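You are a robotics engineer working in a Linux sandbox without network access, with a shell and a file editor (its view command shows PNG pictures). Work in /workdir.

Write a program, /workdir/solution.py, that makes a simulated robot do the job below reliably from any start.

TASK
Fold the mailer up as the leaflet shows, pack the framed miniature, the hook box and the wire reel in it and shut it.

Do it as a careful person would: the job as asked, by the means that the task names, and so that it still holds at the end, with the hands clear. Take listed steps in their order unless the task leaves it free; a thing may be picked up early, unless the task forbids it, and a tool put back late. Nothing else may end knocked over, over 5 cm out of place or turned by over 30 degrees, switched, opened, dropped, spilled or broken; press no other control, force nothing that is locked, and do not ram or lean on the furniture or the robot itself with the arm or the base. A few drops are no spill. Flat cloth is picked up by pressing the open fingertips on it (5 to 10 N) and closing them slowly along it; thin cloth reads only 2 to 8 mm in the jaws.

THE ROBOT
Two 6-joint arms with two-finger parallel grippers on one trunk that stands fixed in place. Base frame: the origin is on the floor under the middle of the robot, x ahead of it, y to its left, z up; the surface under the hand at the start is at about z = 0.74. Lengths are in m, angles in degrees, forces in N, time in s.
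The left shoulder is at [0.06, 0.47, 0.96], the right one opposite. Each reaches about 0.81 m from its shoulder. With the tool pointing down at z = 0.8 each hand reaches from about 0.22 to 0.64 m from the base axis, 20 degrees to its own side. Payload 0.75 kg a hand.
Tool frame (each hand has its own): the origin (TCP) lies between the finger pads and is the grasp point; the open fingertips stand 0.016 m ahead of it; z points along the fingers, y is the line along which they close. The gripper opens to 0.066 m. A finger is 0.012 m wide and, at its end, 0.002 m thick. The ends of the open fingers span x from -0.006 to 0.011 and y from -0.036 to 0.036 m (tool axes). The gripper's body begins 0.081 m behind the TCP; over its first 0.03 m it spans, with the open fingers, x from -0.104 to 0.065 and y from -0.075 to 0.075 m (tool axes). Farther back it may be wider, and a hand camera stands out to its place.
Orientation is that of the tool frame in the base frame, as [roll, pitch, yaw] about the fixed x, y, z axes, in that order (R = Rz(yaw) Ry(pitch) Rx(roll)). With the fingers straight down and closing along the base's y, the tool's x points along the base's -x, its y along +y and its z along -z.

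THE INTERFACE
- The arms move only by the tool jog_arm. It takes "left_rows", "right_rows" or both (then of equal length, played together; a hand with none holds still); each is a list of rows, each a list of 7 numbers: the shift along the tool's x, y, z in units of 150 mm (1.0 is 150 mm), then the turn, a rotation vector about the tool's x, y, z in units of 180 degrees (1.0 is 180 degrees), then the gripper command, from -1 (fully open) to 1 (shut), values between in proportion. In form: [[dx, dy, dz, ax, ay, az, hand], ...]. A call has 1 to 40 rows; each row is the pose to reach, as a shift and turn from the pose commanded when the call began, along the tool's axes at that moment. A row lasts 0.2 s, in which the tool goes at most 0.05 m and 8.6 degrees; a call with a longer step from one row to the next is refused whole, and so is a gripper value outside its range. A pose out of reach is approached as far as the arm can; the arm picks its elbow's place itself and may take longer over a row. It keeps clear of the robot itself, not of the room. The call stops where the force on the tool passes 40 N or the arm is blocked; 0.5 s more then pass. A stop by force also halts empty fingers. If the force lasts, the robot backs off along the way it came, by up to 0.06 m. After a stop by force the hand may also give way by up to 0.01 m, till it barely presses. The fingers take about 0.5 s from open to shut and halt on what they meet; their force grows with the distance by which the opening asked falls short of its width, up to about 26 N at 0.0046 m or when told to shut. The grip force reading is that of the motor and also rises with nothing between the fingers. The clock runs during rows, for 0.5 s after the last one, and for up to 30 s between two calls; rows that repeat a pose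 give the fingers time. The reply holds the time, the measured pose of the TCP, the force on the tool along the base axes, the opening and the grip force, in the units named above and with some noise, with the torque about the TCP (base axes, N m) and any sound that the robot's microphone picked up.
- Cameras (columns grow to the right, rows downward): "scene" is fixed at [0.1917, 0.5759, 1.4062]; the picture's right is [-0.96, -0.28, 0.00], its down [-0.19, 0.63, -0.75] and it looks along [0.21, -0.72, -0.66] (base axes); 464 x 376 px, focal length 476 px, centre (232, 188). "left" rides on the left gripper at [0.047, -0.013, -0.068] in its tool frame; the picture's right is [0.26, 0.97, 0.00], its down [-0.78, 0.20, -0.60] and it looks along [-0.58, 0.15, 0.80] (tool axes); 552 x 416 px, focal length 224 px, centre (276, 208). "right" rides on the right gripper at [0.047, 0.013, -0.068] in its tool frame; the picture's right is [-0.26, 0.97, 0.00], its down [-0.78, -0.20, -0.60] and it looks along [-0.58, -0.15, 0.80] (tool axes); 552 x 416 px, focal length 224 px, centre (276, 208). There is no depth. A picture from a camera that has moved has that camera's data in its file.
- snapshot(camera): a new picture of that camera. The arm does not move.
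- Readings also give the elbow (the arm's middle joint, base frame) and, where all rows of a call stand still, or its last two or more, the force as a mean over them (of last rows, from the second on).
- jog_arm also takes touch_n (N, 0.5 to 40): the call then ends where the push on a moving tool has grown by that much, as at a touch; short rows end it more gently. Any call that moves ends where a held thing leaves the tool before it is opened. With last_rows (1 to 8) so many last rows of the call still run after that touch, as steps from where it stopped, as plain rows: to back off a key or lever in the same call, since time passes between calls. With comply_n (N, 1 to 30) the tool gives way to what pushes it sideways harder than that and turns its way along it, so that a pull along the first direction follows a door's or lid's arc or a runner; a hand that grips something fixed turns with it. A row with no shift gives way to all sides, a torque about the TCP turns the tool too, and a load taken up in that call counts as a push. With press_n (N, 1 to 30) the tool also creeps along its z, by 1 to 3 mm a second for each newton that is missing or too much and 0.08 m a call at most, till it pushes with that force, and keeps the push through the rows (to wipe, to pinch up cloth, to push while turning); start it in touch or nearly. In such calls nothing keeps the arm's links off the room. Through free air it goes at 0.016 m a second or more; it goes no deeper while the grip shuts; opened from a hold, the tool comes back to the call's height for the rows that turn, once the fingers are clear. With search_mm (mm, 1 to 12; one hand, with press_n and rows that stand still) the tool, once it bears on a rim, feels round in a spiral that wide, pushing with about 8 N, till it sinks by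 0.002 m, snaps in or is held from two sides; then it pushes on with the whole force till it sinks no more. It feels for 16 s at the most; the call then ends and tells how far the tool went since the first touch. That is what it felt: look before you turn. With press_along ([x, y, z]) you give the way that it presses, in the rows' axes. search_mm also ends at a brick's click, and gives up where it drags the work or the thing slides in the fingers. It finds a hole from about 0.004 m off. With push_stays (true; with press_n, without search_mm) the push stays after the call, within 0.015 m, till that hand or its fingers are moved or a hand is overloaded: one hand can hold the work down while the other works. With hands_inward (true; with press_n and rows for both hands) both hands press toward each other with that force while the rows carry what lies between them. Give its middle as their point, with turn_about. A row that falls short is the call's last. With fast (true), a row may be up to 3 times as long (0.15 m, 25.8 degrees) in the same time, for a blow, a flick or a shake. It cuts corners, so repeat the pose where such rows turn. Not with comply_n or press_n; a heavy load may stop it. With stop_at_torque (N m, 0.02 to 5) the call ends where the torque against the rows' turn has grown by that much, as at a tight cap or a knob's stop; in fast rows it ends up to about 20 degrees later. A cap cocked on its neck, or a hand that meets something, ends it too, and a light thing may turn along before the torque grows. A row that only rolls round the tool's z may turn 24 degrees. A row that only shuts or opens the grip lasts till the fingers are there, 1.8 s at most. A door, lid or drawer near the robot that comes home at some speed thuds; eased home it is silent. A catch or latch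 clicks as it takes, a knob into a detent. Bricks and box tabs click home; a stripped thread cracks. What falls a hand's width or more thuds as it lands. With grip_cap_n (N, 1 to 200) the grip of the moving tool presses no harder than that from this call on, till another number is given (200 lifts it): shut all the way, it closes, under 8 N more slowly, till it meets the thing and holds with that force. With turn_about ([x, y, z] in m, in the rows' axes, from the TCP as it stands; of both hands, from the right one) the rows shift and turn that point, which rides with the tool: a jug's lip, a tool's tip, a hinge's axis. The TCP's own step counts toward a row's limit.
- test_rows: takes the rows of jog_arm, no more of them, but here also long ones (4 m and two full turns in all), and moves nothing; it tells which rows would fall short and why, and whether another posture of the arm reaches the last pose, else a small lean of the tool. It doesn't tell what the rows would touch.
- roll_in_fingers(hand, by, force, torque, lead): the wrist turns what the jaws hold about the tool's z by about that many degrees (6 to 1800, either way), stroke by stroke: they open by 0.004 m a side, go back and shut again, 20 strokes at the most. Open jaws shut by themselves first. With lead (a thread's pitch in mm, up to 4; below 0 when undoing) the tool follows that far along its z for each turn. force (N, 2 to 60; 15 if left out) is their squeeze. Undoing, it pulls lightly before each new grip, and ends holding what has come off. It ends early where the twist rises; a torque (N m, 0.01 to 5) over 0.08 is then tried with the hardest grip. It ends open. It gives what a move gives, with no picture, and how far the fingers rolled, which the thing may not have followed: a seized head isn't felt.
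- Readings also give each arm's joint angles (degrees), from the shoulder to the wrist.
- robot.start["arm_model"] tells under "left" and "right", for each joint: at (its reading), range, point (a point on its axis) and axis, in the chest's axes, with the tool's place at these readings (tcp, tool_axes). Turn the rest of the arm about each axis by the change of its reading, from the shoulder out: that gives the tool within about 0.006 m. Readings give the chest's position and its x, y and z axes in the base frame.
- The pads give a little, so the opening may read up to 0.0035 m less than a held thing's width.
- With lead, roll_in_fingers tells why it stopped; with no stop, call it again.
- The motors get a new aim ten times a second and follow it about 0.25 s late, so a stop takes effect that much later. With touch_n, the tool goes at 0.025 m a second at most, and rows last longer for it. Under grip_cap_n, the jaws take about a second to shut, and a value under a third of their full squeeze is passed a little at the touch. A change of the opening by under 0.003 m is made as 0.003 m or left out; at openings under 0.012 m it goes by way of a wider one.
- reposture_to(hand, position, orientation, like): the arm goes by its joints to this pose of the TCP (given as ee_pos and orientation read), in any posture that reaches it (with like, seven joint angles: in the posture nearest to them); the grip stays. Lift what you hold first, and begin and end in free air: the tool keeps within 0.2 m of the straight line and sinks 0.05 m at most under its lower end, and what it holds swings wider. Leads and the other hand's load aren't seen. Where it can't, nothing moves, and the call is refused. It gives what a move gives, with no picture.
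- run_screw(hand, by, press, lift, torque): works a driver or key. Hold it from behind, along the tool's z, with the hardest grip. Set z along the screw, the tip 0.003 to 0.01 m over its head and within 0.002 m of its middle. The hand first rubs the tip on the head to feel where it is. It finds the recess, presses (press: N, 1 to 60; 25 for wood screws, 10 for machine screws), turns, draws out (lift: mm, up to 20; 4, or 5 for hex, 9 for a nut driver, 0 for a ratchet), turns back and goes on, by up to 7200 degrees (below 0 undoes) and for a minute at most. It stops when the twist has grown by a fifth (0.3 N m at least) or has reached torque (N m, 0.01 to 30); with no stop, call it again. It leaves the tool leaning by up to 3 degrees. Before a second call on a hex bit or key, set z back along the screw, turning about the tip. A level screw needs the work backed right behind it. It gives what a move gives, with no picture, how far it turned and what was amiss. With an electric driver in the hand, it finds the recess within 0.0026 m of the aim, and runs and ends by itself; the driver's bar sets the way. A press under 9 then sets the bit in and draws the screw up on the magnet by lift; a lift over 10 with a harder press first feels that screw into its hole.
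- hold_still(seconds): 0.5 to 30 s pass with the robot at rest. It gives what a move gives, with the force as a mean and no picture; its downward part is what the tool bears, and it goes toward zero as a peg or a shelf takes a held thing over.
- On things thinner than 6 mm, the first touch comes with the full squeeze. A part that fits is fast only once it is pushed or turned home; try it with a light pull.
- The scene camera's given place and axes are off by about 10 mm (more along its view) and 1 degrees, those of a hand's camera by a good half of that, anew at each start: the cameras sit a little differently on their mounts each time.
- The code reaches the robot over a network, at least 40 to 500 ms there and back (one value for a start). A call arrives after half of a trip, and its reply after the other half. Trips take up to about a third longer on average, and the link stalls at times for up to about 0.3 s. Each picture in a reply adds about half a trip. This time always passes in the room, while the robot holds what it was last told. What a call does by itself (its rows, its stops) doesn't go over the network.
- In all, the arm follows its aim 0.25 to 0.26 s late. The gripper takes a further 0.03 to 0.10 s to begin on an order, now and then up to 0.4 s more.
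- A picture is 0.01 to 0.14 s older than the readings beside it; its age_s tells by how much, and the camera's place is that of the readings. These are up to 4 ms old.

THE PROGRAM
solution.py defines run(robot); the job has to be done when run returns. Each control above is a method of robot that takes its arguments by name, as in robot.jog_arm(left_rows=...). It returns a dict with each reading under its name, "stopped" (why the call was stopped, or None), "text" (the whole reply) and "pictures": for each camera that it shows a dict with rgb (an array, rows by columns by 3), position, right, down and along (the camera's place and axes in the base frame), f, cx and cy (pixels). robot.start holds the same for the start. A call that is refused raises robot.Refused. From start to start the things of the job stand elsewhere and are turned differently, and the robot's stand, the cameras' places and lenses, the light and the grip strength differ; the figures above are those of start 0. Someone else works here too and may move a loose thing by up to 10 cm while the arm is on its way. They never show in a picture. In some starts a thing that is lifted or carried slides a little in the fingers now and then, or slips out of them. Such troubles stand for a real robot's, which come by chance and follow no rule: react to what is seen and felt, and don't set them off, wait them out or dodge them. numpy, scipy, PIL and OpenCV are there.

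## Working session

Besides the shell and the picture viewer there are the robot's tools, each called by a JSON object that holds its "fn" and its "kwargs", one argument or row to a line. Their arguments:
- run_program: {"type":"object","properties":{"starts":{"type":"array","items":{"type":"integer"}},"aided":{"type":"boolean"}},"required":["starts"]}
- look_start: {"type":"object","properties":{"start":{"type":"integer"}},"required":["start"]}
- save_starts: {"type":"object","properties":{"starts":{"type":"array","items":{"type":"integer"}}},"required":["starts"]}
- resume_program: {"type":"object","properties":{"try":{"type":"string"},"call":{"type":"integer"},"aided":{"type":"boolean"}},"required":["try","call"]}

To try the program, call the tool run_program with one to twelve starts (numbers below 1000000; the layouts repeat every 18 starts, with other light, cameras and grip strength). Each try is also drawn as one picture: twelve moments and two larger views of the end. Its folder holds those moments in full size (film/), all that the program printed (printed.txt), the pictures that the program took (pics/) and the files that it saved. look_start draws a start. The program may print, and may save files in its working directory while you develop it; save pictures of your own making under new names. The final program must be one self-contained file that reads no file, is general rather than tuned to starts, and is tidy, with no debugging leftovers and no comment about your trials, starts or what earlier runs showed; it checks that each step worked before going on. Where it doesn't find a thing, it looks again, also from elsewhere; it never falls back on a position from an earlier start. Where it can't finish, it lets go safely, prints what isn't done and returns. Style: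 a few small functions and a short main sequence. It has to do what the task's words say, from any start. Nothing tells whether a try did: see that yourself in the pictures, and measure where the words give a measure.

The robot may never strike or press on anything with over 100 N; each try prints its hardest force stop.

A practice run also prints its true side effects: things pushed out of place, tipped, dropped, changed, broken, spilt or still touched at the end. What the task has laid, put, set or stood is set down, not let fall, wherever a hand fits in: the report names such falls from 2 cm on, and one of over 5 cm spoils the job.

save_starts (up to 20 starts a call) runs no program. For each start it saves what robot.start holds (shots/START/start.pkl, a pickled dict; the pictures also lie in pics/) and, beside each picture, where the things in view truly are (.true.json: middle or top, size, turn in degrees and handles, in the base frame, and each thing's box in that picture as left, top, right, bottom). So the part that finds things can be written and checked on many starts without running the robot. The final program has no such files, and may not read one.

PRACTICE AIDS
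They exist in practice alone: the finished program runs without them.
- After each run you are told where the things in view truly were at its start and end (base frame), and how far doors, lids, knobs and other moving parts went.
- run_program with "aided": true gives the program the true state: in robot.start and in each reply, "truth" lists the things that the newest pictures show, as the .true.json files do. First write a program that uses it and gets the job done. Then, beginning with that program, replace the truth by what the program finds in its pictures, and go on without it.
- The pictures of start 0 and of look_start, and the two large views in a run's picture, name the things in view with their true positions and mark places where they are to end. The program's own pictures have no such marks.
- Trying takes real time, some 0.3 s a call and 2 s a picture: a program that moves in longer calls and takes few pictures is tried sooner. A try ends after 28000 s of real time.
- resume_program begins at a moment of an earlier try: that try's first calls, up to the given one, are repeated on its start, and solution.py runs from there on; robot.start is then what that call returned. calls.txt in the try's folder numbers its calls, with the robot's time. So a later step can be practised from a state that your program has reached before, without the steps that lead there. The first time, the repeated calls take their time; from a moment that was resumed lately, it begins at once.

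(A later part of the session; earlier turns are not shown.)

```bash
cd /workdir && cat src/p2.py
```

```text
# ---------------------------------------------------------------- seeing

def rim(outline):
    """Points about 5 mm apart on an anticlockwise outline, and the outward normal at each."""
    points, normals = [], []
    for a, b in zip(outline, np.roll(outline, -1, 0)):
        n = max(1, round(np.linalg.norm(b - a) / 5))
        points += [a + (b - a) * (i + 0.5) / n for i in range(n)]
        normals += [np.cross(unit(b - a), Z)] * n
    return np.array(points), np.array(normals)


RIMS = {name: rim(panel.outline) for name, panel in PANELS.items()}


def slab(spot, points, normals, thickness, R, t):
    """A flat piece in the base frame: its rim points, their normals, and the way from them to one face."""
    axes, origin = placed(spot)
    R = axes @ R
    return np.array([points @ R.T + axes @ t + origin, normals @ R.T, 0 * points + thickness / 2 * R[:, 2]])


def mailer_slabs(spot, angles):
    return [slab(spot, *RIMS[name], CARD, *frame) for name, frame in panel_frames(angles).items()]


def balanced(rgb):
    """The picture without its colour cast, judged by the green table, and with overexposed card made warm again."""
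    blown = rgb[..., 0] > 250
    pixels = cv2.resize(rgb, None, fx=0.25, fy=0.25, interpolation=cv2.INTER_AREA).reshape(-1, 3)
    felt = pixels[(pixels[:, 1] > 1.05 * pixels[:, ::2].max(1)) & (pixels[:, 1] > 60)]
    if len(felt) > 200:
        rgb = rgb * np.float32(vec(0.318, 0.377, 0.305) / np.median(felt / felt.sum(1)[:, None], 0))
    blown &= abs(rgb[..., 2] / (rgb[..., 1] + 1) - 0.74) < 0.09
    return np.maximum(rgb, (blown * rgb[..., 2])[..., None] * np.float32([1.58, 1.34, 1]))


class View:
    """A picture from a hand camera."""

    def __init__(self, arm, picture):
        self.arm, self.f, self.middle = arm, picture['f'], vec(picture['cx'], picture['cy']) - 0.5
        eye, axes = camera_pose(picture)
        R = axes @ arm.mount[1].T
        self.q = inverse(arm.side, eye - R @ arm.mount[0], R)
        self.loads, self.rgb = loads(self.q), balanced(picture['rgb'].astype('f4'))
        self.place()

    def place(self):
        """Work out where the camera was, by the arm's present calibration."""
        arm = self.arm
        p, R = forward(arm.side, self.q + arm.offset + arm.bend * self.loads)
        self.eye, self.axes = p - arm.shift + R @ arm.lens[0], R @ arm.lens[1]

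    def depth(self, points):
        return (points - self.eye) @ self.axes[:, 2]

    def project(self, points):
        local = (points - self.eye) @ self.axes
        return local[:, :2] / np.maximum(local[:, 2:], 1) * self.f + self.middle

    def on_plane(self, pixels, height):
        rays = np.c_[(pixels - self.middle) / self.f, np.ones(len(pixels))] @ self.axes.T
        return self.eye + rays * (TABLE + height - self.eye[2]) / np.minimum(rays[:, 2:], -0.05)

    def silhouette(self, slabs, shrink=1):
        mask = np.zeros(np.array(self.rgb.shape[:2]) // shrink, 'u1')
        for points, _, half in slabs:
            corners = np.vstack([points + half, points - half])
            pixels = self.project(corners[self.depth(corners) > 15])
            if len(pixels) > 2:
                cv2.fillConvexPoly(mask, cv2.convexHull(np.int32(((pixels + 0.5) / shrink - 0.5) * 16)), 1, shift=4)
        return mask

    @cached_property
    def colours(self):
        """For each kind of surface, the pixels that may show it."""
        soft = cv2.GaussianBlur(self.rgb, (0, 0), 1)
        total = soft.sum(2) + 10
        red, green, blue = np.moveaxis(soft, 2, 0) / total
        ruddy, yellow, dark = red - green, green - blue, total < 0.36 * np.percentile(total, 70)
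        kinds = {'table': (ruddy < -0.025) & (yellow > 0.025) & (yellow < 0.13),
                 'card': 2 * ruddy + yellow > 0.15,
                 'framed miniature': (ruddy > -0.025) & (ruddy < 0.5 * yellow) & (yellow > 0.14) | (total > 560) & (abs(ruddy) < 0.025),
                 'hook box': (ruddy + yellow < -0.08) & (yellow < -0.03),
                 'wire reel': (ruddy > 0.08) & (yellow < 0.45 * ruddy)}
        return {kind: pixels & ~dark for kind, pixels in kinds.items()} | {'dark': dark}

    @cached_property
    def card_votes(self):
        """At half size: above zero on card, below on what lies behind it, zero on the fingers and on the brown floor."""
        votes = np.select([self.colours[kind] for kind in ('dark', 'card', 'table')], [0, 1, -1], -0.5).astype('f4')
        votes = cv2.resize(votes, None, fx=0.5, fy=0.5, interpolation=cv2.INTER_AREA)
        pixels = 2 * np.argwhere(votes > 0)[:, ::-1]
        votes[votes > 0] *= self.on_plane(pixels, 0)[:, 0] > TABLE_FRONT
        return votes

    def find_edges(self, slabs, reach):
        """Pair the slabs' visible outline with edges in the picture: rim index, face, pixel and normal of each pair."""
        points, normals, half = np.concatenate(slabs, 1)
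        pixels = self.project(points)
        along = self.project(points + np.cross(normals, half) / np.linalg.norm(half, axis=1)[:, None]) - pixels
        across = along[:, ::-1] * [1, -1] / (np.linalg.norm(along, axis=1)[:, None] + 1e-9)
        out, face = (np.sign(np.sum((self.project(points + d) - pixels) * across, 1))[:, None] for d in (normals, half))
        across, face = across * out, face * out
        pixels, mask = self.project(points + face * half), self.silhouette(slabs)
        inside = (self.depth(points) > 30) & np.all((pixels > 6) & (pixels < np.array(mask.shape[::-1]) - 7), 1)
        index = np.flatnonzero(inside)
        for offset in (2, 5):
            index = index[mask[tuple(np.int32(pixels[index] + offset * across[index] + 0.5).T[::-1])] == 0]
        if not len(index):
            return index, face[index], pixels[index], across[index]
        pixels, across, steps = pixels[index], across[index], np.arange(-reach - 3, reach + 3.1, 0.5)
        lines = [(pixels + k * across[:, ::-1] * [1, -1])[:, None] + steps[:, None] * across[:, None] for k in (-1, 0, 1)]
        profile = sum(cv2.remap(self.rgb, line.astype('f4'), None, cv2.INTER_LINEAR, borderMode=cv2.BORDER_REPLICATE)
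                      for line in lines) / 3
        signal, fits = card_step(profile)
        drop = sum(signal[:, 6 - k:-6 - k] - signal[:, 6 + k:k - 6] for k in (1, 2, 3)) / 3
        before, at, after = drop[:, :-2], drop[:, 1:-1], drop[:, 2:]
        merit = np.where(fits[:, 1:-1] & (at >= before) & (at > after) & (at > 5), at / (1 + (steps[7:-7] / reach) ** 2), 0)
        best = np.arange(len(index)), merit.argmax(1)
        shift = steps[7:-7][best[1]] + (before - after)[best] / 4 / np.minimum((before + after - 2 * at)[best], -1e-6)
        good = merit[best] > 0
        return index[good], face[index[good]], (pixels + shift[:, None] * across)[good], across[good]


def card_step(profile):
    """Card is warmer in colour than the table and the leaflet, and these are not as dark as the fingers."""
    signal, total = profile @ vec(1, -0.6, -0.4), profile.sum(2) + 10
    warmth = signal / total
    inner, outer = np.s_[:, :-12], np.s_[:, 12:]
    return signal, (warmth[inner] - warmth[outer] > 0.045) & (warmth[inner] > 0.03) & (total[outer] > 0.3 * total[inner])


def fit(views, shape, start, spread, reaches, extra=lambda: []):
    """Adjust the values that shape() turns into slabs till their outline lies on the pictures' edges.

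    Gives the values and the number of rim points that then lie on an edge.
    """
    def misfit(values):
        points, _, half = np.concatenate(shape(values), 1)
        return np.concatenate([np.sum((view.project(points[i] + face * half[i]) - pixels) * across, 1) + view.arm.blur
                               for view, (i, face, pixels, across) in zip(views, pairs)] + [extra()])

    values = start
    for reach in reaches:
        slabs = shape(values)
        pairs = [view.find_edges(slabs, reach) for view in views]
        miss = left = misfit(values)
        slope = np.array([(misfit(values + nudge / 100) - miss) * 100 for nudge in np.diag(spread)])
        for scale in reach * vec(1, 0.5, 0.3, 0.2, 0.2, 0.2):
            weighed = slope / (1 + (left / scale) ** 2)
            change = -np.linalg.solve(weighed @ slope.T + np.eye(len(start)), weighed @ miss + (values - start) / spread)
            left = miss + change @ slope
        values = values + change * spread
    return values, np.sum(abs(misfit(values)) < 1)


def climb(score, values, steps, scales):
    """Pattern search for the highest score; gives the score and the values."""
    best = score(values)
    for scale in scales:
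        moved = True
        while moved:
            moved = False
            for move in scale * np.vstack([np.diag(steps), -np.diag(steps)]):
                trial = score(values + move)
                if trial > best:
                    best, values, moved = trial, values + move, True
    return best, values


def snap(arm):
    arm.job.wait(0.5)
    return View(arm, arm.job.robot.snapshot(camera=arm.name)['pictures'][arm.name])


def cover(views, spot, angles):
    """How well the mailer's silhouette covers the card in these pictures."""
    slabs = mailer_slabs(spot, angles)
    return sum(np.sum(view.card_votes * view.silhouette(slabs, 2)) for view in views)


def search_mailer(views, spot, angles):
    """Roughly where the mailer is, even if far from that spot; the leaflet's drawings lie beyond the search."""
    def score(spot):
        return cover(views, spot, angles) if np.all(abs(spot - WORK_SPOT) < (150, 250, 70)) else -np.inf

    return max((climb(score, spot + turn * Z, vec(4, 4, 1.5), (8, 4, 2, 1)) for turn in (0, -30, 30)), key=lambda r: r[0])[1]


def fit_mailer(views, spot, angles, expected):
    """The spot, the bends and the support that pictures give, if the expected bends may or may not have come about."""
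    changed = list(expected)

    def search(start):
        def score(values):
            return cover(views, values[:3], angles | dict(zip(changed, values[3:]))) - np.sum(abs(values - start) / steps) * 4

        steps = np.r_[1, 1, 0.5, [4] * len(changed)]
        return climb(score, start, steps, (8, 4, 2, 1))

    starts = [np.r_[spot, [guess[name] for name in changed]] for guess in (expected, angles)[:1 + bool(expected)]]
    values = max(map(search, starts), key=lambda r: r[0])[1]
    bent = changed + [name for name in PANELS if angles[name] and name not in changed]
    start = np.r_[values, [angles[name] for name in bent[len(changed):]]]
    spread = np.r_[2, 2, 1, [3] * len(changed), [1] * (len(bent) - len(changed))]
    values, support = fit(views, lambda values: mailer_slabs(values[:3], angles | dict(zip(bent, values[3:]))), start, spread,
                          (8, 5, 3, 3))
    return values[:3], angles | dict(zip(bent, values[3:])), support


def lies_on_lid(view):
    """Whether the half-folded blank has rocked over backward."""
    job = view.arm.job
    angles = job.angles | job.expected

    def score(base):
        return climb(lambda spot: cover([view], spot, angles | {'base': base}), job.spot, vec(2, 2, 1), (4, 2, 1))[0]

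    return 15 < angles['back'] < 60 and not job.other(view.arm).push.any() and score(angles['back']) > score(0)


def more_views(arm):
    """Ever more pictures of the mailer, from the parking place on; lid and wing show well only from the side and from above."""
    views = [snap(arm)]
    if lies_on_lid(views[0]):
        hold_base(arm, -10, 165)
        let_go(arm)
        views = [snap(arm)]
    for x, y, z, tilt, lean, spin in ((0, 230, 175, 15, 10, 90), (-15, 110, 230, 5, 20, 0)):
        if 'lid' not in arm.job.expected:
            yield views
        arm.travel(vec(x, y * arm.side, z), arm.hand(tilt, lean, spin * arm.side), OPEN)
        views.append(snap(arm))
        arm.park()
    yield views


def look(arm):
    """Bring the mailer's spot and bends up to date; if they don't fit, search widely, and doubt every bend."""
    job = arm.job
    for views in more_views(arm):
        for wide in False, True:
            spot = search_mailer(views, job.spot, job.angles | job.expected) if wide else job.spot
            doubted = {name: angle for name, angle in job.angles.items() if angle and wide and len(views) > 1}
            spot, angles, support = fit_mailer(views, spot, job.angles, doubted | job.expected)
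            if support >= 45 + 60 * len(views):
                job.spot, job.angles, job.expected = spot, angles, {}
                return
    raise Trouble('the mailer is not in sight')


# ---------------------------------------------------------------- calibration

FINGERTIP_CORNERS = np.array([[8, -33, 16], [-2.2, -33, 16], [8, 33, 16], [-2.2, 33, 16]])


def fingertip_pixels(arm, view):
    local = (FINGERTIP_CORNERS - arm.lens[0]) @ arm.lens[1]
    return local[:, :2] / local[:, 2:] * view.f + view.middle


def calibration_poses(arm, count=14):
    """Varied poses, like those of the work, from which the camera sees the flat blank."""
    random, poses, (axes, origin) = np.random.default_rng(1), [], placed(arm.job.spot)
    for _ in range(4000):
        spin = np.linspace(-50, 130, count)[len(poses)] + random.uniform(-25, 25)
        R = arm.hand(random.uniform(0, 50), random.uniform(-15, 35), spin * arm.side)
        sight = R @ vec(-0.3, 0.05 * arm.side, 0.95)
        target = vec(30, 30 * arm.side, 0) + random.normal(0, 25, 3) * [1, 1, 0]
        p = target - sight * random.uniform(160, 300) + R @ (TIP - arm.lens[0])
        q, forwards = arm.joints(p, R), [(axes @ (p - d * R[:, 2]) + origin)[0] for d in (0, 135)]
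        if sight[2] < -0.55 and p[2] > 60 and p[0] < 130 and min(forwards) > 260 and joint_room(q) > 8 and abs(q[3]) < 2.1:
            poses.append((p, R))
            if len(poses) == count:
                return poses
    raise Trouble('the blank lies out of reach')


def overview(arm):
    """Pictures of this arm's side of the table; the hand ends well clear of the mailer."""
    for x, y, lean, spin in ((500, 270, 5, 0), (480, 320, 0, -70), (330, 330, 0, 0), (400, 400, 0, 20)):
        arm.travel(*arm.in_frame(vec(x, y * arm.side, TABLE + 210), arm.hand(10, lean, spin * arm.side)), OPEN)
        yield snap(arm)


def find_fingertips(views):
    """The pixels of FINGERTIP_CORNERS: the dark fingers are all that the pictures have in common."""
    grey = cv2.GaussianBlur(np.percentile([view.rgb.mean(2) for view in views], 60, 0).astype('f4'), (0, 0), 0.7)
    level = np.mean(np.percentile(grey[100:300], (10, 60)))
    near = np.ones((9, 9))
    level = np.where(cv2.morphologyEx(np.uint8(grey < level), cv2.MORPH_GRADIENT, near),
                     (cv2.dilate(grey, near) + cv2.erode(grey, near)) / 2, level)
    dark = np.uint8(cv2.resize(grey - level, None, fx=4, fy=4) < 0)
    labels = cv2.connectedComponents(cv2.morphologyEx(dark, cv2.MORPH_OPEN, near))[1]
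    corners = []
    for side, columns in ((1, np.s_[:480]), (-1, np.s_[-480:])):
        finger_mask = np.uint8(labels == np.bincount(labels[800:1520, columns].ravel())[1:].argmax() + 1)
        contour = max(cv2.findContours(finger_mask, cv2.RETR_EXTERNAL, cv2.CHAIN_APPROX_NONE)[0], key=len)
        contour = (contour[::4 * side, 0] + 0.5) / 4 - 0.5
        contour = np.roll(contour, 90 - np.argmax(contour @ [0.6 * side, -0.8]), 0)
        knee = 40 + np.argmax(abs((contour[40:90] - contour[90]) @ ((contour[40] - contour[90])[::-1] * [1, -1])))
        lines = []
        for stretch in contour[95:135], contour[knee + 3:87], contour[knee - 40:knee - 3]:
            du, dv, u, v = cv2.fitLine(stretch.astype('f4'), cv2.DIST_HUBER, 0, 0.01, 0.01).ravel()
            lines.append(np.cross([u, v, 1], [u + du, v + dv, 1]))
        corners += [np.cross(line, lines[1]) for line in lines[::2]]
    return np.array([corner[:2] / corner[2] for corner in corners])


def align(arm, views, spot):
    """A rough start for calibrate: the blank's spot and the wrist's offsets by which its silhouettes fit best."""
    def errors(wrist):
        return np.r_[0, 0, 0, wrist, 0 * ARM_SPREAD[6:]]

    def score(values):
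        arm.calibrate(errors(values[3:]))
        for view in views:
            view.place()
        return cover(views, values[:3], {})

    values = climb(score, np.r_[spot, 0, 0, 0], vec(4, 4, 1.5, 0.7, 0.7, 0.7), (6, 3, 1.5, 0.7))[1]
    return np.r_[values[:3], errors(values[3:])]


def calibrate(views, tips, start, reaches):
    """Fit the blank's spot and the errors of the arms in tips, which gives each one's fingertip pixels."""
    def shape(values):
        for arm, own in zip(tips, values[3:].reshape(len(tips), -1)):
            arm.calibrate(own)
        for view in views:
            view.place()
        return [slab(values[:3], *RIMS[name], CARD, np.eye(3), Z * CARD / 2) for name in PANELS]

    def extra():
        return np.repeat([fingertip_pixels(arm, views[0]) - pixels for arm, pixels in tips.items()], 20)

    return fit(views, shape, start, np.r_[50, 50, 10, np.tile(ARM_SPREAD, len(tips))], reaches, extra=extra)


# ---------------------------------------------------------------- finding things

def oblong(length, width):
    return np.array([[1, 1, 0], [-1, 1, 0], [-1, -1, 0], [1, -1, 0]]) * vec(length, width, 0) / 2


# A thing is gripped across its y. The lean keeps the hand clear of lid and front wall at the thing's place in the box.
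Thing = namedtuple('Thing', 'outline width height place lean')
THINGS = {'framed miniature': Thing(oblong(84, 58), 58, 16, (3, 34), 17),
          'hook box': Thing(oblong(38, 55), 55, 17, (31, -35), 30),
          'wire reel': Thing(np.array([[*polar(22, a), 0] for a in range(0, 360, 10)]), 44, 17, (-17, -38), 3)}


def thing_slabs(name, spot):
    thing = THINGS[name]
    return [slab(spot, *rim(thing.outline), thing.height, np.eye(3), Z * thing.height / 2)]


def patches(view, name):
    """The outlines of the largest patches of a thing's colour."""
    mask = cv2.morphologyEx(np.uint8(view.colours[name]), cv2.MORPH_CLOSE, np.ones((5, 5)))
    return sorted(cv2.findContours(mask, cv2.RETR_EXTERNAL, cv2.CHAIN_APPROX_NONE)[0], key=len)[-8:]


def spot_thing(view, name):
    """Where the thing lies on the table, if this picture shows all of it."""
    thing, colours, found = THINGS[name], view.colours, []
    for patch in patches(view, name):
        points = view.on_plane(patch[:, 0], thing.height)
        middle, size, yaw = cv2.minAreaRect(points[:, :2].astype('f4'))
        share = size[0] * size[1] / cv2.contourArea(thing.outline[:, :2].astype('f4'))
        if not 0.3 < share < 2.5 or np.linalg.norm(points[0] - view.eye) > 450:
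            continue
        hull = cv2.fillConvexPoly(np.uint8(colours[name]), cv2.convexHull(patch), 1) > 0
        votes = np.select([hull, colours['dark'], colours['table']], [1, 0, -1], 0.2).astype('f4')
        score, spot = max((climb(lambda spot: np.sum(votes * view.silhouette(thing_slabs(name, spot))), vec(*middle, yaw + turn),
                                 vec(1, 1, 2), (4, 2, 1, 0.5)) for turn in (0, 90)), key=lambda r: r[0])
        inside = view.silhouette(thing_slabs(name, spot))
        ring = cv2.dilate(inside, np.ones((21, 21))) > cv2.dilate(inside, np.ones((11, 11)))
        alone = colours['table'][ring].mean() > 0.4 and (colours['card'] | colours[name])[ring].mean() < 0.2
        if alone and not inside[[0, -1]].any() and not inside[:, [0, -1]].any():
            found.append((score / inside.sum(), spot))
    match, spot = max(found, key=lambda r: r[0], default=(0, None))
    return spot if match >= 0.6 else None


def seen_in_box(view, name):
    """Whether the thing's colour shows through the box's opening."""
    pixels = np.argwhere(cv2.erode(np.uint8(view.colours[name]), np.ones((3, 3))))[:, ::-1]
    axes, origin = placed(view.arm.job.spot)
    places = np.array([(view.on_plane(pixels, height) - origin) @ axes for height in (20, WALL_HEIGHT)])
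    return np.all(abs(places) < (BASE_X, LID_Y, 99), (0, 2)).sum() > 40


CELL, MAP_CORNER = 4, vec(100, -700)


def paint(grid, slabs, margin, value):
    for points, normals, _ in slabs:
        cv2.fillPoly(grid, [np.int32(((points + margin * normals)[:, :2] - MAP_CORNER) / CELL + 0.5)[:, ::-1]], value)


def map_table(views, spot):
    """A grid over the base frame's x and y that marks the bare table, the air before it and the flat blank at that spot."""
    cells = np.stack(np.mgrid[:200, :350], 2) * CELL + MAP_CORNER
    points = np.c_[cells.reshape(-1, 2), np.full(200 * 350, TABLE)]
    votes = np.zeros((200, 350), 'f4')
    for view in views:
        near = (view.depth(points) > 30) & (np.linalg.norm(points - view.eye, axis=1) < 3 * (view.eye[2] - TABLE))
        pixels = np.where(near[:, None], view.project(points), -9).reshape(200, 350, 2).astype('f4')
        bare = np.select([view.colours['dark'], view.colours['table']], [0, 1], -0.6).astype('f4')
        votes += cv2.remap(bare, pixels, None, cv2.INTER_NEAREST)
    free = np.uint8(votes > 0)
    paint(free, mailer_slabs(spot, {}), 12, 1)
    free[:(TABLE_FRONT + 20 - int(MAP_CORNER[0])) // CELL] = 1
    return cv2.medianBlur(free, 3)


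def without_things(free):
    return cv2.morphologyEx(free, cv2.MORPH_CLOSE, np.ones((25, 25)))


def room_map(free):
    """For each cell, how far the nearest obstacle is; below zero inside one."""
    return CELL * (cv2.distanceTransform(free, cv2.DIST_L2, 5) - cv2.distanceTransform(1 - free, cv2.DIST_L2, 5))


def room_at(room, points):
    """The room round points of the base frame; there is more higher up, for the leaflet leans back."""
    cells = np.clip(np.int32((points[:, :2] - MAP_CORNER) / CELL + 0.5), 0, np.array(room.shape) - 1)
    return room[tuple(cells.T)] + 0.45 * (points[:, 2] - TABLE)
```

```bash
cd /workdir && cat src/p3.py; cat src/dev.py
```

```text
# ---------------------------------------------------------------- holding

def finger(p, R, gap, sign, force=(0, 0, 0)):
    """The waypoint that puts one fingertip (the one toward sign * tool y) at p."""
    return p - sign * gap / 2 * R[:, 1], R, gap, force


def press(arm, p, R, force, gap=0):
    """Come from above and press on something with the fingertips."""
    arm.travel(vec(p[0], p[1], 125), R, gap)
    arm.go((p + 12 * Z,))
    arm.go((p,), (p, R, gap, -force * Z), step=5)
    if abs(arm.lag()[2]) > 7:
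        raise Trouble('the fingertips do not rest where they should')


def hold_base(arm, x=-2, y=25, lean=6, tilt=24):
    p = vec(x, y * arm.side, CARD)
    press(arm, p, arm.hand(tilt, arm.lean_to_reach(p, tilt, lean)), 17)


def pinch(arm, p, R, thickness, force=0):
    """Come along the fingers and take an upright piece of card between the pads; p is the grasp point."""
    p = p + 8 * R[:, 2]
    arm.travel(p - 70 * R[:, 2], R, thickness + 34)
    arm.go((p,), step=12)
    arm.jaws(thickness + 7)
    arm.jaws(0)
    if not thickness - 2.2 < arm.width < thickness + 3:
        raise Trouble('no card between the fingers')
    if force:
        arm.go((p, R, 0, -force * Z))


def hold_side_wall(arm, force=10):
    pinch(arm, vec(-22, arm.side * WALL_Y, 48), arm.hand(0, 24), 9.5, force)


def let_go(arm):
    if arm.width > 1 or not arm.push.any():
        arm.draw_back(70, max(arm.gap, 34) if arm.width > 1 else None)
    arm.park()


# ---------------------------------------------------------------- folding

def lift_flap(arm, hinge, radius, top, creep=0):
    """Raise a flap that lies flat by pushing on its edge with the outer finger; it keeps part of the bend."""
    s = arm.side

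    def at(r, angle, force=0, down=0, tilt=9):
        out, lean = vec(0, *polar(1, angle) * (s, 1)), arm.lean_to_reach(hinge + s * Y * (0.8 * radius - 33), tilt)
        return finger(hinge + r * out + lean / 12 * Z, arm.hand(tilt, lean), OPEN, s, -force * out - down * Z)

    p, R = at(radius + 7, 0)[:2]
    arm.travel(p + 100 * Z, R, OPEN)
    arm.go((p + 8 * Z,))
    arm.go((p,), at(radius + 7, 0, 0, 5), at(radius, 0, 7, 5), step=3)
    # The fingertip keeps its hold only if it sits right down in the corner between the edge and the table.
    for force, down in ((0, 10), (9, 10), (9, 0)):
        arm.go(at(radius, 0, force, down))
    arm.go(*[at(radius - creep * a / top, a, 9) for a in np.linspace(0, top, 6)[1:]], step=3)
    arm.job.wait(3)
    arm.go(*[at(radius + 8, a) for a in (top, 0.6 * top, 0.3 * top)], at(radius + 8, 4, tilt=30), step=6)


def over_bend(arm, arc, start, top):
    """Follow an arc of waypoints to the top angle, let the crease set, and ease off."""
    arm.go(*[arc(a) for a in np.linspace(start, top, 11)], step=8)
    arm.job.wait(6)
    arm.go(*[arc(a) for a in np.linspace(top, 75, 6)[1:]], step=10)


def fold_back_ear(arm):
    s, hinge = arm.side, vec(80, arm.side * EAR_Y, 0)
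    leans = [arm.lean_to_reach(hinge + vec(0, y * s, z), tilt) for y, z, tilt in ((5, 0, 32), (-50, 20, 20))]

    def arc(a):
        y, z = polar(36, a) + polar(CARD / 2, a - 90)
        R = arm.hand(np.interp(a, [45, 100], [32, 20]), np.interp(a, [15, 100], leans))
        return finger(hinge + vec(0, s * y, z + CARD / 2), R, np.interp(a, [70, 110], [OPEN, 30]), s)

    p, R = finger(hinge + vec(0, 56 * s, 3 + leans[0] / 12), arm.hand(32, leans[0]), OPEN, s)[:2]
    if arm.job.angles[arm.name + ' back ear'] < 10:
        lift_flap(arm, hinge, 48, 40)
    else:
        arm.travel(p + 100 * Z, R, OPEN)
    arm.go((p, R), (p - 16 * s * Y,), step=5)
    over_bend(arm, arc, 15, 158)
    arm.park()


def ear_grasp(arm, back, lean, swing=0):
    """The grasp on a back ear when the back wall stands at that angle and the base is swung up about its front edge."""
    turn = rot(Y, -swing)
    x, z = polar(45, back + 38)
    R = turn @ arm.hand(0, lean)
    return vec(-BASE_X, 0, CARD / 2) + turn @ vec(2 * BASE_X + x, arm.side * EAR_Y, z), R


def steer_back_wall(arm, lean, *stages):
    """With an ear in the fingers, go through (back wall angle, swing) pairs; lean is the hand's with the wall flat."""
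    ways = []
    for a, b in zip(stages, stages[1:]):
        for back, swing in np.linspace(a, b, 7)[1:]:
            p, R = ear_grasp(arm, back, lean + back, swing)
            ways.append((p + 8 * R[:, 2], R))
    arm.go(*ways, step=7)


def apart(a, b):
    """How much two spots differ for the arms' reach."""
    return np.linalg.norm(np.subtract(a, b) * (3, 1, 4))


def better_spot(job, angles, span=255):
    """The spot nearest to WORK_SPOT to which the mailer, so bent and with that span kept free, slides without touching anything."""
    free = job.table.copy()
    for name, spot in job.things.items():
        paint(free, thing_slabs(name, spot), 0, 0)
    room = room_map(free)
    points = np.concatenate(mailer_slabs((0, 0, 0), angles), 1)[0, ::3] - TABLE * Z
    points = np.vstack([points, span * Y, -span * Y])

    def score(spot):
        path = map(placed, np.linspace(job.spot, spot, 7)[1:])
        tight = sum(max(0, 12 - room_at(room, points @ axes.T + origin).min()) for axes, origin in path)
        return -apart(spot, WORK_SPOT) - 5 * tight

    return max((climb(score, start, vec(3, 3, 1), (8, 4, 2, 1)) for start in (job.spot, vec(*WORK_SPOT))), key=lambda r: r[0])[1]


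def slide_to(arm, spot):
    """Slide the mailer, which this hand holds, to another spot on the table."""
    job, (p, R) = arm.job, arm.pose(arm.goal)
    path = map(placed, np.linspace(job.spot, spot, 7)[1:])
    arm.go(*[(*arm.in_frame(axes @ p + origin, axes @ R), None, arm.push) for axes, origin in path], step=10)
    job.spot = vec(*spot)


def drag_blank(arm):
    """Press the flat blank with both open fingertips and draw it nearer."""
    p = vec(0, 0, CARD)
    press(arm, p, arm.hand(0, arm.lean_to_reach(p, 0)), 7, OPEN)
    slide_to(arm, better_spot(arm.job, {}))
    arm.park()


def take_back_ear(arm):
    """Gives the lean that the hand would have with the back wall flat."""
    back = arm.job.angles['back']
    lean = arm.lean_to_reach(ear_grasp(arm, back, 0)[0], 0, -14)
    pinch(arm, *ear_grasp(arm, back, lean), CARD)
    return lean - back


def bend_back_wall(arm, top):
    lean = take_back_ear(arm)
    steer_back_wall(arm, lean, (arm.job.angles['back'], 0), (top, 0))
    arm.job.wait(5)
    steer_back_wall(arm, lean, (top, 0), (0.57 * top, 0))
    let_go(arm)


def start_front_wall(arm):
    """The front wall lies too near the robot to be lifted: it is held down, and the rest is swung up instead."""
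    other, back = arm.job.other(arm), arm.job.angles['back']
    lean = take_back_ear(arm)
    press(other, vec(-95, 25 * other.side, CARD), other.hand(15, 3, -90 * other.side), 16)
    steer_back_wall(arm, lean, (back, 0), (back - 6, 62))
    arm.job.wait(5)
    steer_back_wall(arm, lean, (back - 6, 62), (back, 31))
    other.draw_back(110)
    other.park()
    steer_back_wall(arm, lean, (back, 31), (back, 0))
    let_go(arm)


def fold_front_wall(arm):
    def arc(a):
        x, z = polar(50, a) + polar(CARD / 2, a - 90)
        R = arm.hand(np.interp(a, [50, 100], [0, 20]), np.interp(a, [60, 110], [14, 0]), 90 * arm.side)
        return finger(vec(-BASE_X - x, 62 * arm.side, z + CARD / 2), R, np.interp(a, [60, 110], [OPEN, 14]), -arm.side)

    start = max(8, arm.job.angles['front'] - 24)
    p, R = arc(start)[:2]
    arm.travel(p + vec(-10, 0, 90), R, OPEN)
    arm.go((p + vec(-10, 0, 3),))
    over_bend(arm, arc, start, 149)
    arm.park()


def start_side_flap(arm):
    lift_flap(arm, vec(-2, 169 * arm.side, 0), 65, 62, creep=2)
    arm.park()


def front_grasp(arm, angle):
    x, z = polar(48, angle)
    return vec(-BASE_X - x, 55 * arm.side, z + CARD / 2), rot(Y, angle - 90) @ arm.hand(18, 0, 90 * arm.side)


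def steer_front_wall(arm, angle):
    p, R = front_grasp(arm, angle)
    arm.go((p + 8 * R[:, 2], R, 0, arm.push), (p + 8 * R[:, 2], R, 0, -10 * Z), step=4)
    arm.job.angles['front'] = angle


def hold_front_wall(arm):
    """Hold the wall just short of upright, so that its ears swing in clear of the base."""
    pinch(arm, *front_grasp(arm, arm.job.angles['front']), CARD)
    steer_front_wall(arm, 83)


def fold_front_ear(arm):
    s = arm.side
    R = arm.hand(8, arm.lean_to_reach(vec(-35, 70 * s, 36), 8, 2))

    def arc(a):
        y, x = polar(34, a) + polar(12, a - 90)
        return vec(x - 58, s * (EAR_Y + y), 36), R, 0

    arm.travel(arc(-20)[0] + 85 * Z, R, 0)
    arm.go(arc(-20))
    over_bend(arm, arc, 0, 158)
    arm.park()


def raise_back_wall(arm):
    """The ear's edge stops the wall upright; the hand keeps its hold, for the wall would spring back."""
    steer_back_wall(arm, take_back_ear(arm) - 4, (arm.job.angles['back'], 0), (96, 0))
    arm.go((*arm.pose(arm.goal), None, -6 * Z))
    arm.job.angles['back'] = 89


def raise_side_wall(arm):
    s = arm.side
    lean = arm.lean_to_reach(vec(-2, 200 * s, 20), 30)

    def at(y, z, tilt, least=0):
        return finger(vec(-2, s * y, z), arm.hand(tilt, max(least, lean)), OPEN, s)

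    arm.travel(*at(245, 100, 30)[:3])
    arm.go(at(243, 3, 30))
    path = [at(222, 8, 30), at(208, 27, 28), at(188, 46, 25), at(150, 68, 16, 8), at(115, 84, 8, 21), at(82, 82, 4, 24)]
    arm.go(*path, step=8)
    arm.job.wait(4)
    arm.go(path[4], path[3], at(175, 95, 5, 20), at(180, 140, 0, 20), step=10)
    arm.park()


def crease_wall_top(arm):
    """Press the inner wall down right beside the wall top, or only the inner wall's own crease would bend."""
    R = arm.hand(5, 18, 90 * arm.side)

    def at(y, z, inward=0, down=0):
        return vec(-2, arm.side * y, z), R, 0, vec(0, -arm.side * inward, -down)

    arm.travel(*at(185, 130)[:3])
    arm.go(at(175, 55))
    arm.go(at(106, 77), at(103, 73), at(102, 68, 4, 6), at(100, 66.5, 7, 11), at(99, 66.5, 9, 17), at(99, 66.5, 10, 25), step=4)
    arm.job.wait(6)
    arm.go(at(100, 72), at(135, 80), at(175, 75), at(185, 130), step=12)
    arm.park()


def astride(arm, y, z, down=0, rock=0):
    """A waypoint with a finger on either side of this arm's side wall."""
    return vec(-2, arm.side * y, z), rot(X, arm.side * rock) @ arm.hand(0, 24), None, -down * Z


def rock_wall(arm):
    """Pinch the double wall high up and rock the hand inward, so that its pads shear the tabs home."""
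    arm.go(astride(arm, 98, 48), step=4)
    arm.jaws(4)
    arm.go(astride(arm, WALL_Y, 48, 9), *[astride(arm, WALL_Y + a / 8, 48, 9 + a / 2, a) for a in (4, 8, 12, 16)], step=2)
    arm.job.wait(2)
    arm.go(astride(arm, WALL_Y + 2, arm.pose()[0][2], 0, 16))


def stroke_wall(arm):
    """Pinch the double wall low down and stroke the tabs home; this suits a stiff wall top better."""
    for down in (14, 20, 24):
        if 'click' not in arm.job.heard:
            arm.jaws(15)
            arm.go(astride(arm, 99, 28), step=4)
            arm.jaws(8)
            arm.go(astride(arm, WALL_Y, 28), astride(arm, WALL_Y, 20, down), step=2)
            arm.job.wait(2)
            arm.go(astride(arm, WALL_Y, arm.pose()[0][2]))


def roll_wall(arm, finish):
    """Roll the inner wall over between the jaws."""
    def outer(y, z, gap, tilt, lean=24):
        return finger(vec(-2, arm.side * y, z), arm.hand(tilt, lean), gap, arm.side)

    lean = arm.lean_to_reach(vec(-2, 170 * arm.side, 60), 20, 12)
    arm.travel(*outer(240, 110, OPEN, 20, lean)[:3])
    arm.go(outer(235, 46, OPEN, 20, lean))
    arm.go(outer(177, 54, OPEN, 20, max(lean, 16)), outer(137, 50, OPEN, 20, 23), outer(120, 50, 56, 20), outer(104, 51, 46, 20),
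           outer(104, 43, 40, 14), outer(104, 32, 36, 6), outer(105, 20, 34, 0), step=6)
    for gap, y, z in ((25, 91, 21), (15, 95, 24)):
        arm.go(astride(arm, y, z), step=4)
        arm.jaws(gap)
    finish(arm)
    arm.draw_back(70, 50)
    arm.park()


def press_wall_top(arm, force=13):
    p = vec(0, arm.side * (WALL_Y + 0.5), WALL_HEIGHT)
    R = arm.hand(45, arm.lean_to_reach(p, 45, 10))
    arm.travel(p - 60 * R[:, 2], R, 0)
    arm.go((p + 10 * Z,))
    arm.go((p,), (p, R, 0, -force * Z), step=4)


# ---------------------------------------------------------------- the lid

def turn_flap(arm, name, p, R, top):
    """Pinch a flap of the upright lid and turn it about its crease; p and R are the grasp as on the flat blank."""
    def at(angle, deeper=8):
        turn, shift = panel_frames(arm.job.angles | {'back': 90, name: angle})[name]
        return turn @ (p + deeper * R[:, 2]) + shift, turn @ R

    start = arm.job.angles[name]
    pinch(arm, *at(start, 0), CARD)
    arm.go(*map(at, np.linspace(start, top, 11)[1:]), step=8)
    arm.job.wait(4)
    arm.go(*map(at, np.linspace(top, 0.6 * top, 5)[1:]), step=8)
    let_go(arm)


def crease_tuck(arm):
    turn_flap(arm, 'tuck', vec(258, 72 * arm.side, 0), rot(Y, 90) @ arm.hand(68, 0, -90 * arm.side), 100)


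def crease_wing(arm):
    """A mere push on the uncreased wing would turn the whole box."""
    turn_flap(arm, arm.name + ' wing', vec(175, 136 * arm.side, 0), rot(Y, 90) @ arm.hand(27, 0, 90 * arm.side), 80)


def fold_wing(arm):
    s = arm.side

    def arc(a):
        y, x = polar(36, a) + polar(np.interp(a, [0, 60], [8, 3]), a - 90)
        R = arm.hand(50, np.interp(a, [0, 60, 160], [-12, 0, 30]))
        return vec(BASE_X - x, s * (LID_Y + y), 100), R, 0

    p, R = arc(-22)[:2]
    arm.travel(p + vec(0, 70 * s, 70), R, 0)
    arm.go((p + vec(0, 45 * s, 0),), arc(-22))
    over_bend(arm, arc, 0, 166)
    arm.draw_back(70)
    arm.park()


def on_lid(arm, lid, back=20):
    """A point on the lid's outer face, so far back from the tuck flap's crease."""
    return LID_HINGE + rot(Y, -lid) @ vec(CARD / 2, 15 * arm.side, LID_LENGTH - back)


def tip_lid(arm):
    """Push the lid over from behind, so that it rests leaning over the box."""
    R = arm.hand(18, 0, 90 * arm.side)
    arm.travel(on_lid(arm, -18) + 110 * Z, R, 0)
    arm.go((on_lid(arm, -18),))
    arm.go(*[(on_lid(arm, a),) for a in np.linspace(-10, 66, 9)], step=8)
    arm.job.wait(5)
    arm.go(*[(on_lid(arm, a),) for a in (50, 35, 20)], (on_lid(arm, 20) + 70 * Z,), step=12)
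    arm.park()


def shut_lid(arm):
    """Cradle the lid's front edge between the fingers, squeeze the tuck flap in behind the front wall, and press."""
    s, start = arm.side, np.clip(arm.job.angles['lid'] + 5, 42, 56)

    def push(lid, lean, gap=OPEN, down=0):
        return finger(on_lid(arm, lid), arm.hand(12, lean, 90 * s), gap, s, -down * Z)

    def cradle(lid, tuck):
        across = on_lid(arm, lid) - on_lid(arm, lid, 0) - rot(Y, -lid) @ (rot(Y, -tuck) @ vec(CARD / 2, 0, 38) - X * CARD / 2)
        return push(lid, np.degrees(np.arctan2(across[2], across[0])), np.linalg.norm(across))

    p, R, gap, _ = cradle(start, 45)
    arm.travel(p + 60 * Z, R, gap)
    arm.go((p,), step=8)
    arm.go(*[cradle(start, tuck) for tuck in (65, 80, 95, 110, 122)], step=3)
    arm.go(*[cradle(lid, 122 - max(0, lid - 60)) for lid in np.linspace(start, 68, 4)[1:]], step=5)
    arm.go(push(70, 35, 55), push(74, 10), push(80, -10), push(90, -14), push(92, -14, down=3), step=5)
    arm.job.wait(12)
    arm.go(push(85, -14), push(70, -14), step=4)
    arm.park()


# ================================================================ development harness
import pickle, sys, time, traceback, base64
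np.set_printoptions(precision=1, suppress=True, linewidth=200)
def short(n):
    if not n.startswith('mailer '): return None
    n = n[7:].replace('lid wing', 'wing')
    return {'front wall': 'front', 'back wall': 'back', 'tuck flap': 'tuck'}.get(n, n)
def tiny(n): return n if ' ' not in n else n[0].upper() + {'outer wall': 'o', 'wall top': 't', 'inner wall': 'i', 'front ear': 'fe', 'back ear': 'be', 'wing': 'w'}[n.split(' ', 1)[1]]
def ints(v): return ','.join(str(int(round(x))) for x in v)
class Spy:
    def __init__(s, robot):
        s.r, s.start, s.Refused = robot, robot.start, robot.Refused
        s.n, s.job, s.angles, s.told, s.spots, s.toldspots, s.shots, s.clock = 0, None, {}, {}, {}, {}, [], robot.start['clock']
        open('log.txt', 'w'); s.log = open('log.txt', 'a', buffering=1); s.note(robot.start)
    def note(s, r):
        s.clock = r.get('clock', s.clock)
        for t in r.get('truth', []):
            if 'now' in t: s.angles[short(t['name'])] = t['now']
            elif not short(t['name']): s.spots[t['name']] = vec(t['centre'][0] * 1000, t['centre'][1] * 1000, t['yaw'] + 90 * (t['name'] == 'mailer'), t['centre'][2] * 1000 - TABLE, t.get('tilt', 0))
    def changes(s):
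        o = []
        for n, a in s.angles.items():
            if abs(a - s.told.get(n, 0)) > 1.5: o.append(f'{tiny(n)}={a:.0f}'); s.told[n] = a
        for n, p in s.spots.items():
            if abs(p - s.toldspots.get(n, 0 * p)).max() > 1.5:
                s.toldspots[n] = p
                if s.job: axes, origin = placed(s.job.spot); p = np.r_[(axes.T @ (vec(p[0], p[1], 0) - origin))[:2], p[2] - s.job.spot[2], p[3:]]
                o.append(f'{n[0].upper()}[{ints(p)}]')
        return ' '.join(o)
    def __getattr__(s, name):
        def call(**kw):
            f, who = sys._getframe(1), []
            while f:
                if f.f_code.co_name not in ('call', 'play', 'run', '<genexpr>', '<listcomp>', '<lambda>', 'stage') and f.f_globals is globals(): who.append(f.f_code.co_name)
                f = f.f_back
            who = '/'.join(who[:3][::-1])
            try: r = getattr(s.r, name)(**kw)
            except s.Refused as e:
                s.n += 1; s.log.write(f'{s.n} {who} REFUSED {e}\n'); raise
            s.n += 1; s.note(r); o = ''
            if name == 'snapshot':
                c = kw['camera']
                s.shots.append(dict(n=s.n, cam=c, who=who, pic={k: v for k, v in r['pictures'][c].items() if k != 'rgb'}, angles=dict(s.angles), spots=dict(s.spots), seen=[t['name'] for t in r.get('truth', [])],
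                                    belief=(s.job.spot.copy(), dict(s.job.angles), dict(s.job.things)), expected=dict(s.job.expected)))
                pickle.dump(s.shots, open('shots.pkl', 'wb'))
            elif s.job:
                for a in s.job.arms:
                    if a.name + '_rows' in kw or (name == 'hold_still' and kw['seconds'] > 0.6 and a.gap < 60):
                        a.read(r); o += f' {a.name[0].upper()}[{ints(a.pose()[0])}] e[{ints(a.lag())}] F[{ints(placed(s.job.spot)[0].T @ a.force)}] w{a.width:.0f}'
                        if joint_room(a.q) < 2: o += f' Q[{ints(np.degrees(a.q))}]'
                o += ''.join(' !' + l[:150] for l in r['text'].split('\n') if l.strip() and not l.startswith(('stops so far', 'clock', 'left_', 'right_', 'chest', 'left joints', 'right joints')))
            c = s.changes()
            if not (name == 'hold_still' and not o and not c): s.log.write(f'{s.n} t{s.clock:.0f} {who}{o} {c}\n')
            return r
        return call
def say(job, *a):
    t = ' '.join(map(str, a)); job.robot.log.write('# ' + t + '\n')


# ---- truth-checked looks, stage saves
USE_TRUTH, RESUME, LAST = False, None, 99
def believed(job, spot):
    """a true spot in the frame that the calibration settled on"""
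    (A, a), (B, b) = placed(job.frames[0]), placed(job.frames[1])
    return vec(*(B @ A.T @ (placed(spot)[1] - a) + b)[:2], spot[2] + job.frames[1][2] - job.frames[0][2])
real_look = look
def look(arm):
    job, spy = arm.job, arm.job.robot
    expected, before = dict(job.expected), dict(job.angles)
    spy.context = dict(expected=expected)
    if type(spy.r).__name__ == 'Fake':
        job.angles |= job.expected; job.expected = {}; return
    try: real_look(arm)
    except Trouble:
        if not USE_TRUTH: raise
        say(job, 'LOOK FAILED'); job.expected = {}
    if 'mailer' not in spy.spots: return
    true, seen = believed(job, spy.spots['mailer']), [short(n) for n in spy.shots[-1]['seen']]
    e = job.spot - true; bad = {n: (job.angles[n], spy.angles[n]) for n in seen if n in spy.angles and abs(job.angles[n] - spy.angles[n]) > 5}
    wrong = np.linalg.norm(e[:2]) > 3 or abs(e[2]) > 1.5
    say(job, 'look err', e, *[f'{tiny(n)} {a:.0f}/{b:.0f}' for n, (a, b) in bad.items()], 'WRONG' * int(wrong))
    if USE_TRUTH:
        if wrong: job.spot = true
        for n in seen:
            if n in spy.angles and (n in expected or job.angles[n] or abs(spy.angles[n]) > 3): job.angles[n] = spy.angles[n]
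        for n in expected:
            if n not in seen: job.angles[n] = expected[n]
real_in_box = things_in_box
def things_in_box(arm):
    found = real_in_box(arm); say(arm.job, 'in box', sorted(found)); return found
real_tipped = lies_on_lid
def lies_on_lid(view):
    r = real_tipped(view)
    if r: print('TIPPED')
    return r
def save(job, k):
    spy = job.robot; job.robot = None
    pickle.dump((spy.n, k, pickle.dumps(job.__dict__ | dict(arms=None, left=job.left.__dict__ | dict(job=None), right=job.right.__dict__ | dict(job=None))), spy.angles, spy.spots), open(f'stage{k}.pkl', 'wb')); job.robot = spy
def run(robot):
    spy = Spy(robot); first = 0
    pickle.dump(robot.start, open('start.pkl', 'wb'))
    if RESUME:
        n, first, state, spy.angles, spy.spots = pickle.loads(RESUME); state = pickle.loads(state); spy.n = n; spy.note(robot.start)
        job = Job.__new__(Job); job.__dict__.update(state); job.robot = spy
        for h in 'left', 'right':
            arm = Arm.__new__(Arm); arm.__dict__.update(state[h]); arm.job = job; setattr(job, h, arm)
        job.arms = job.left, job.right
    else: job = Job(spy)
    spy.job = job
    for k, (name, step) in list(enumerate(STEPS.items()))[first:LAST + 1]:
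        if k: save(job, k)
        say(job, '=====', k, name); t = time.process_time()
        for i in range(TRIES):
            try: step(job); break
            except Trouble as e:
                print(k, 'TROUBLE', e); hands_off(job)
        else: break
        if k == 0 and 'mailer' in spy.spots: job.frames = spy.spots['mailer'].copy(), job.spot.copy()
        say(job, 'state', *[f'{tiny(n)}={a:.0f}' for n, a in spy.angles.items() if abs(a) > 1], 'spot', job.spot, f'cpu {time.process_time() - t:.0f}')
    save(job, 99)
TRIES = 3
_print = print
def print(*a):
    _print(*a); open('log.txt', 'a').write('# PRINT ' + ' '.join(map(str, a)) + '\n')
```

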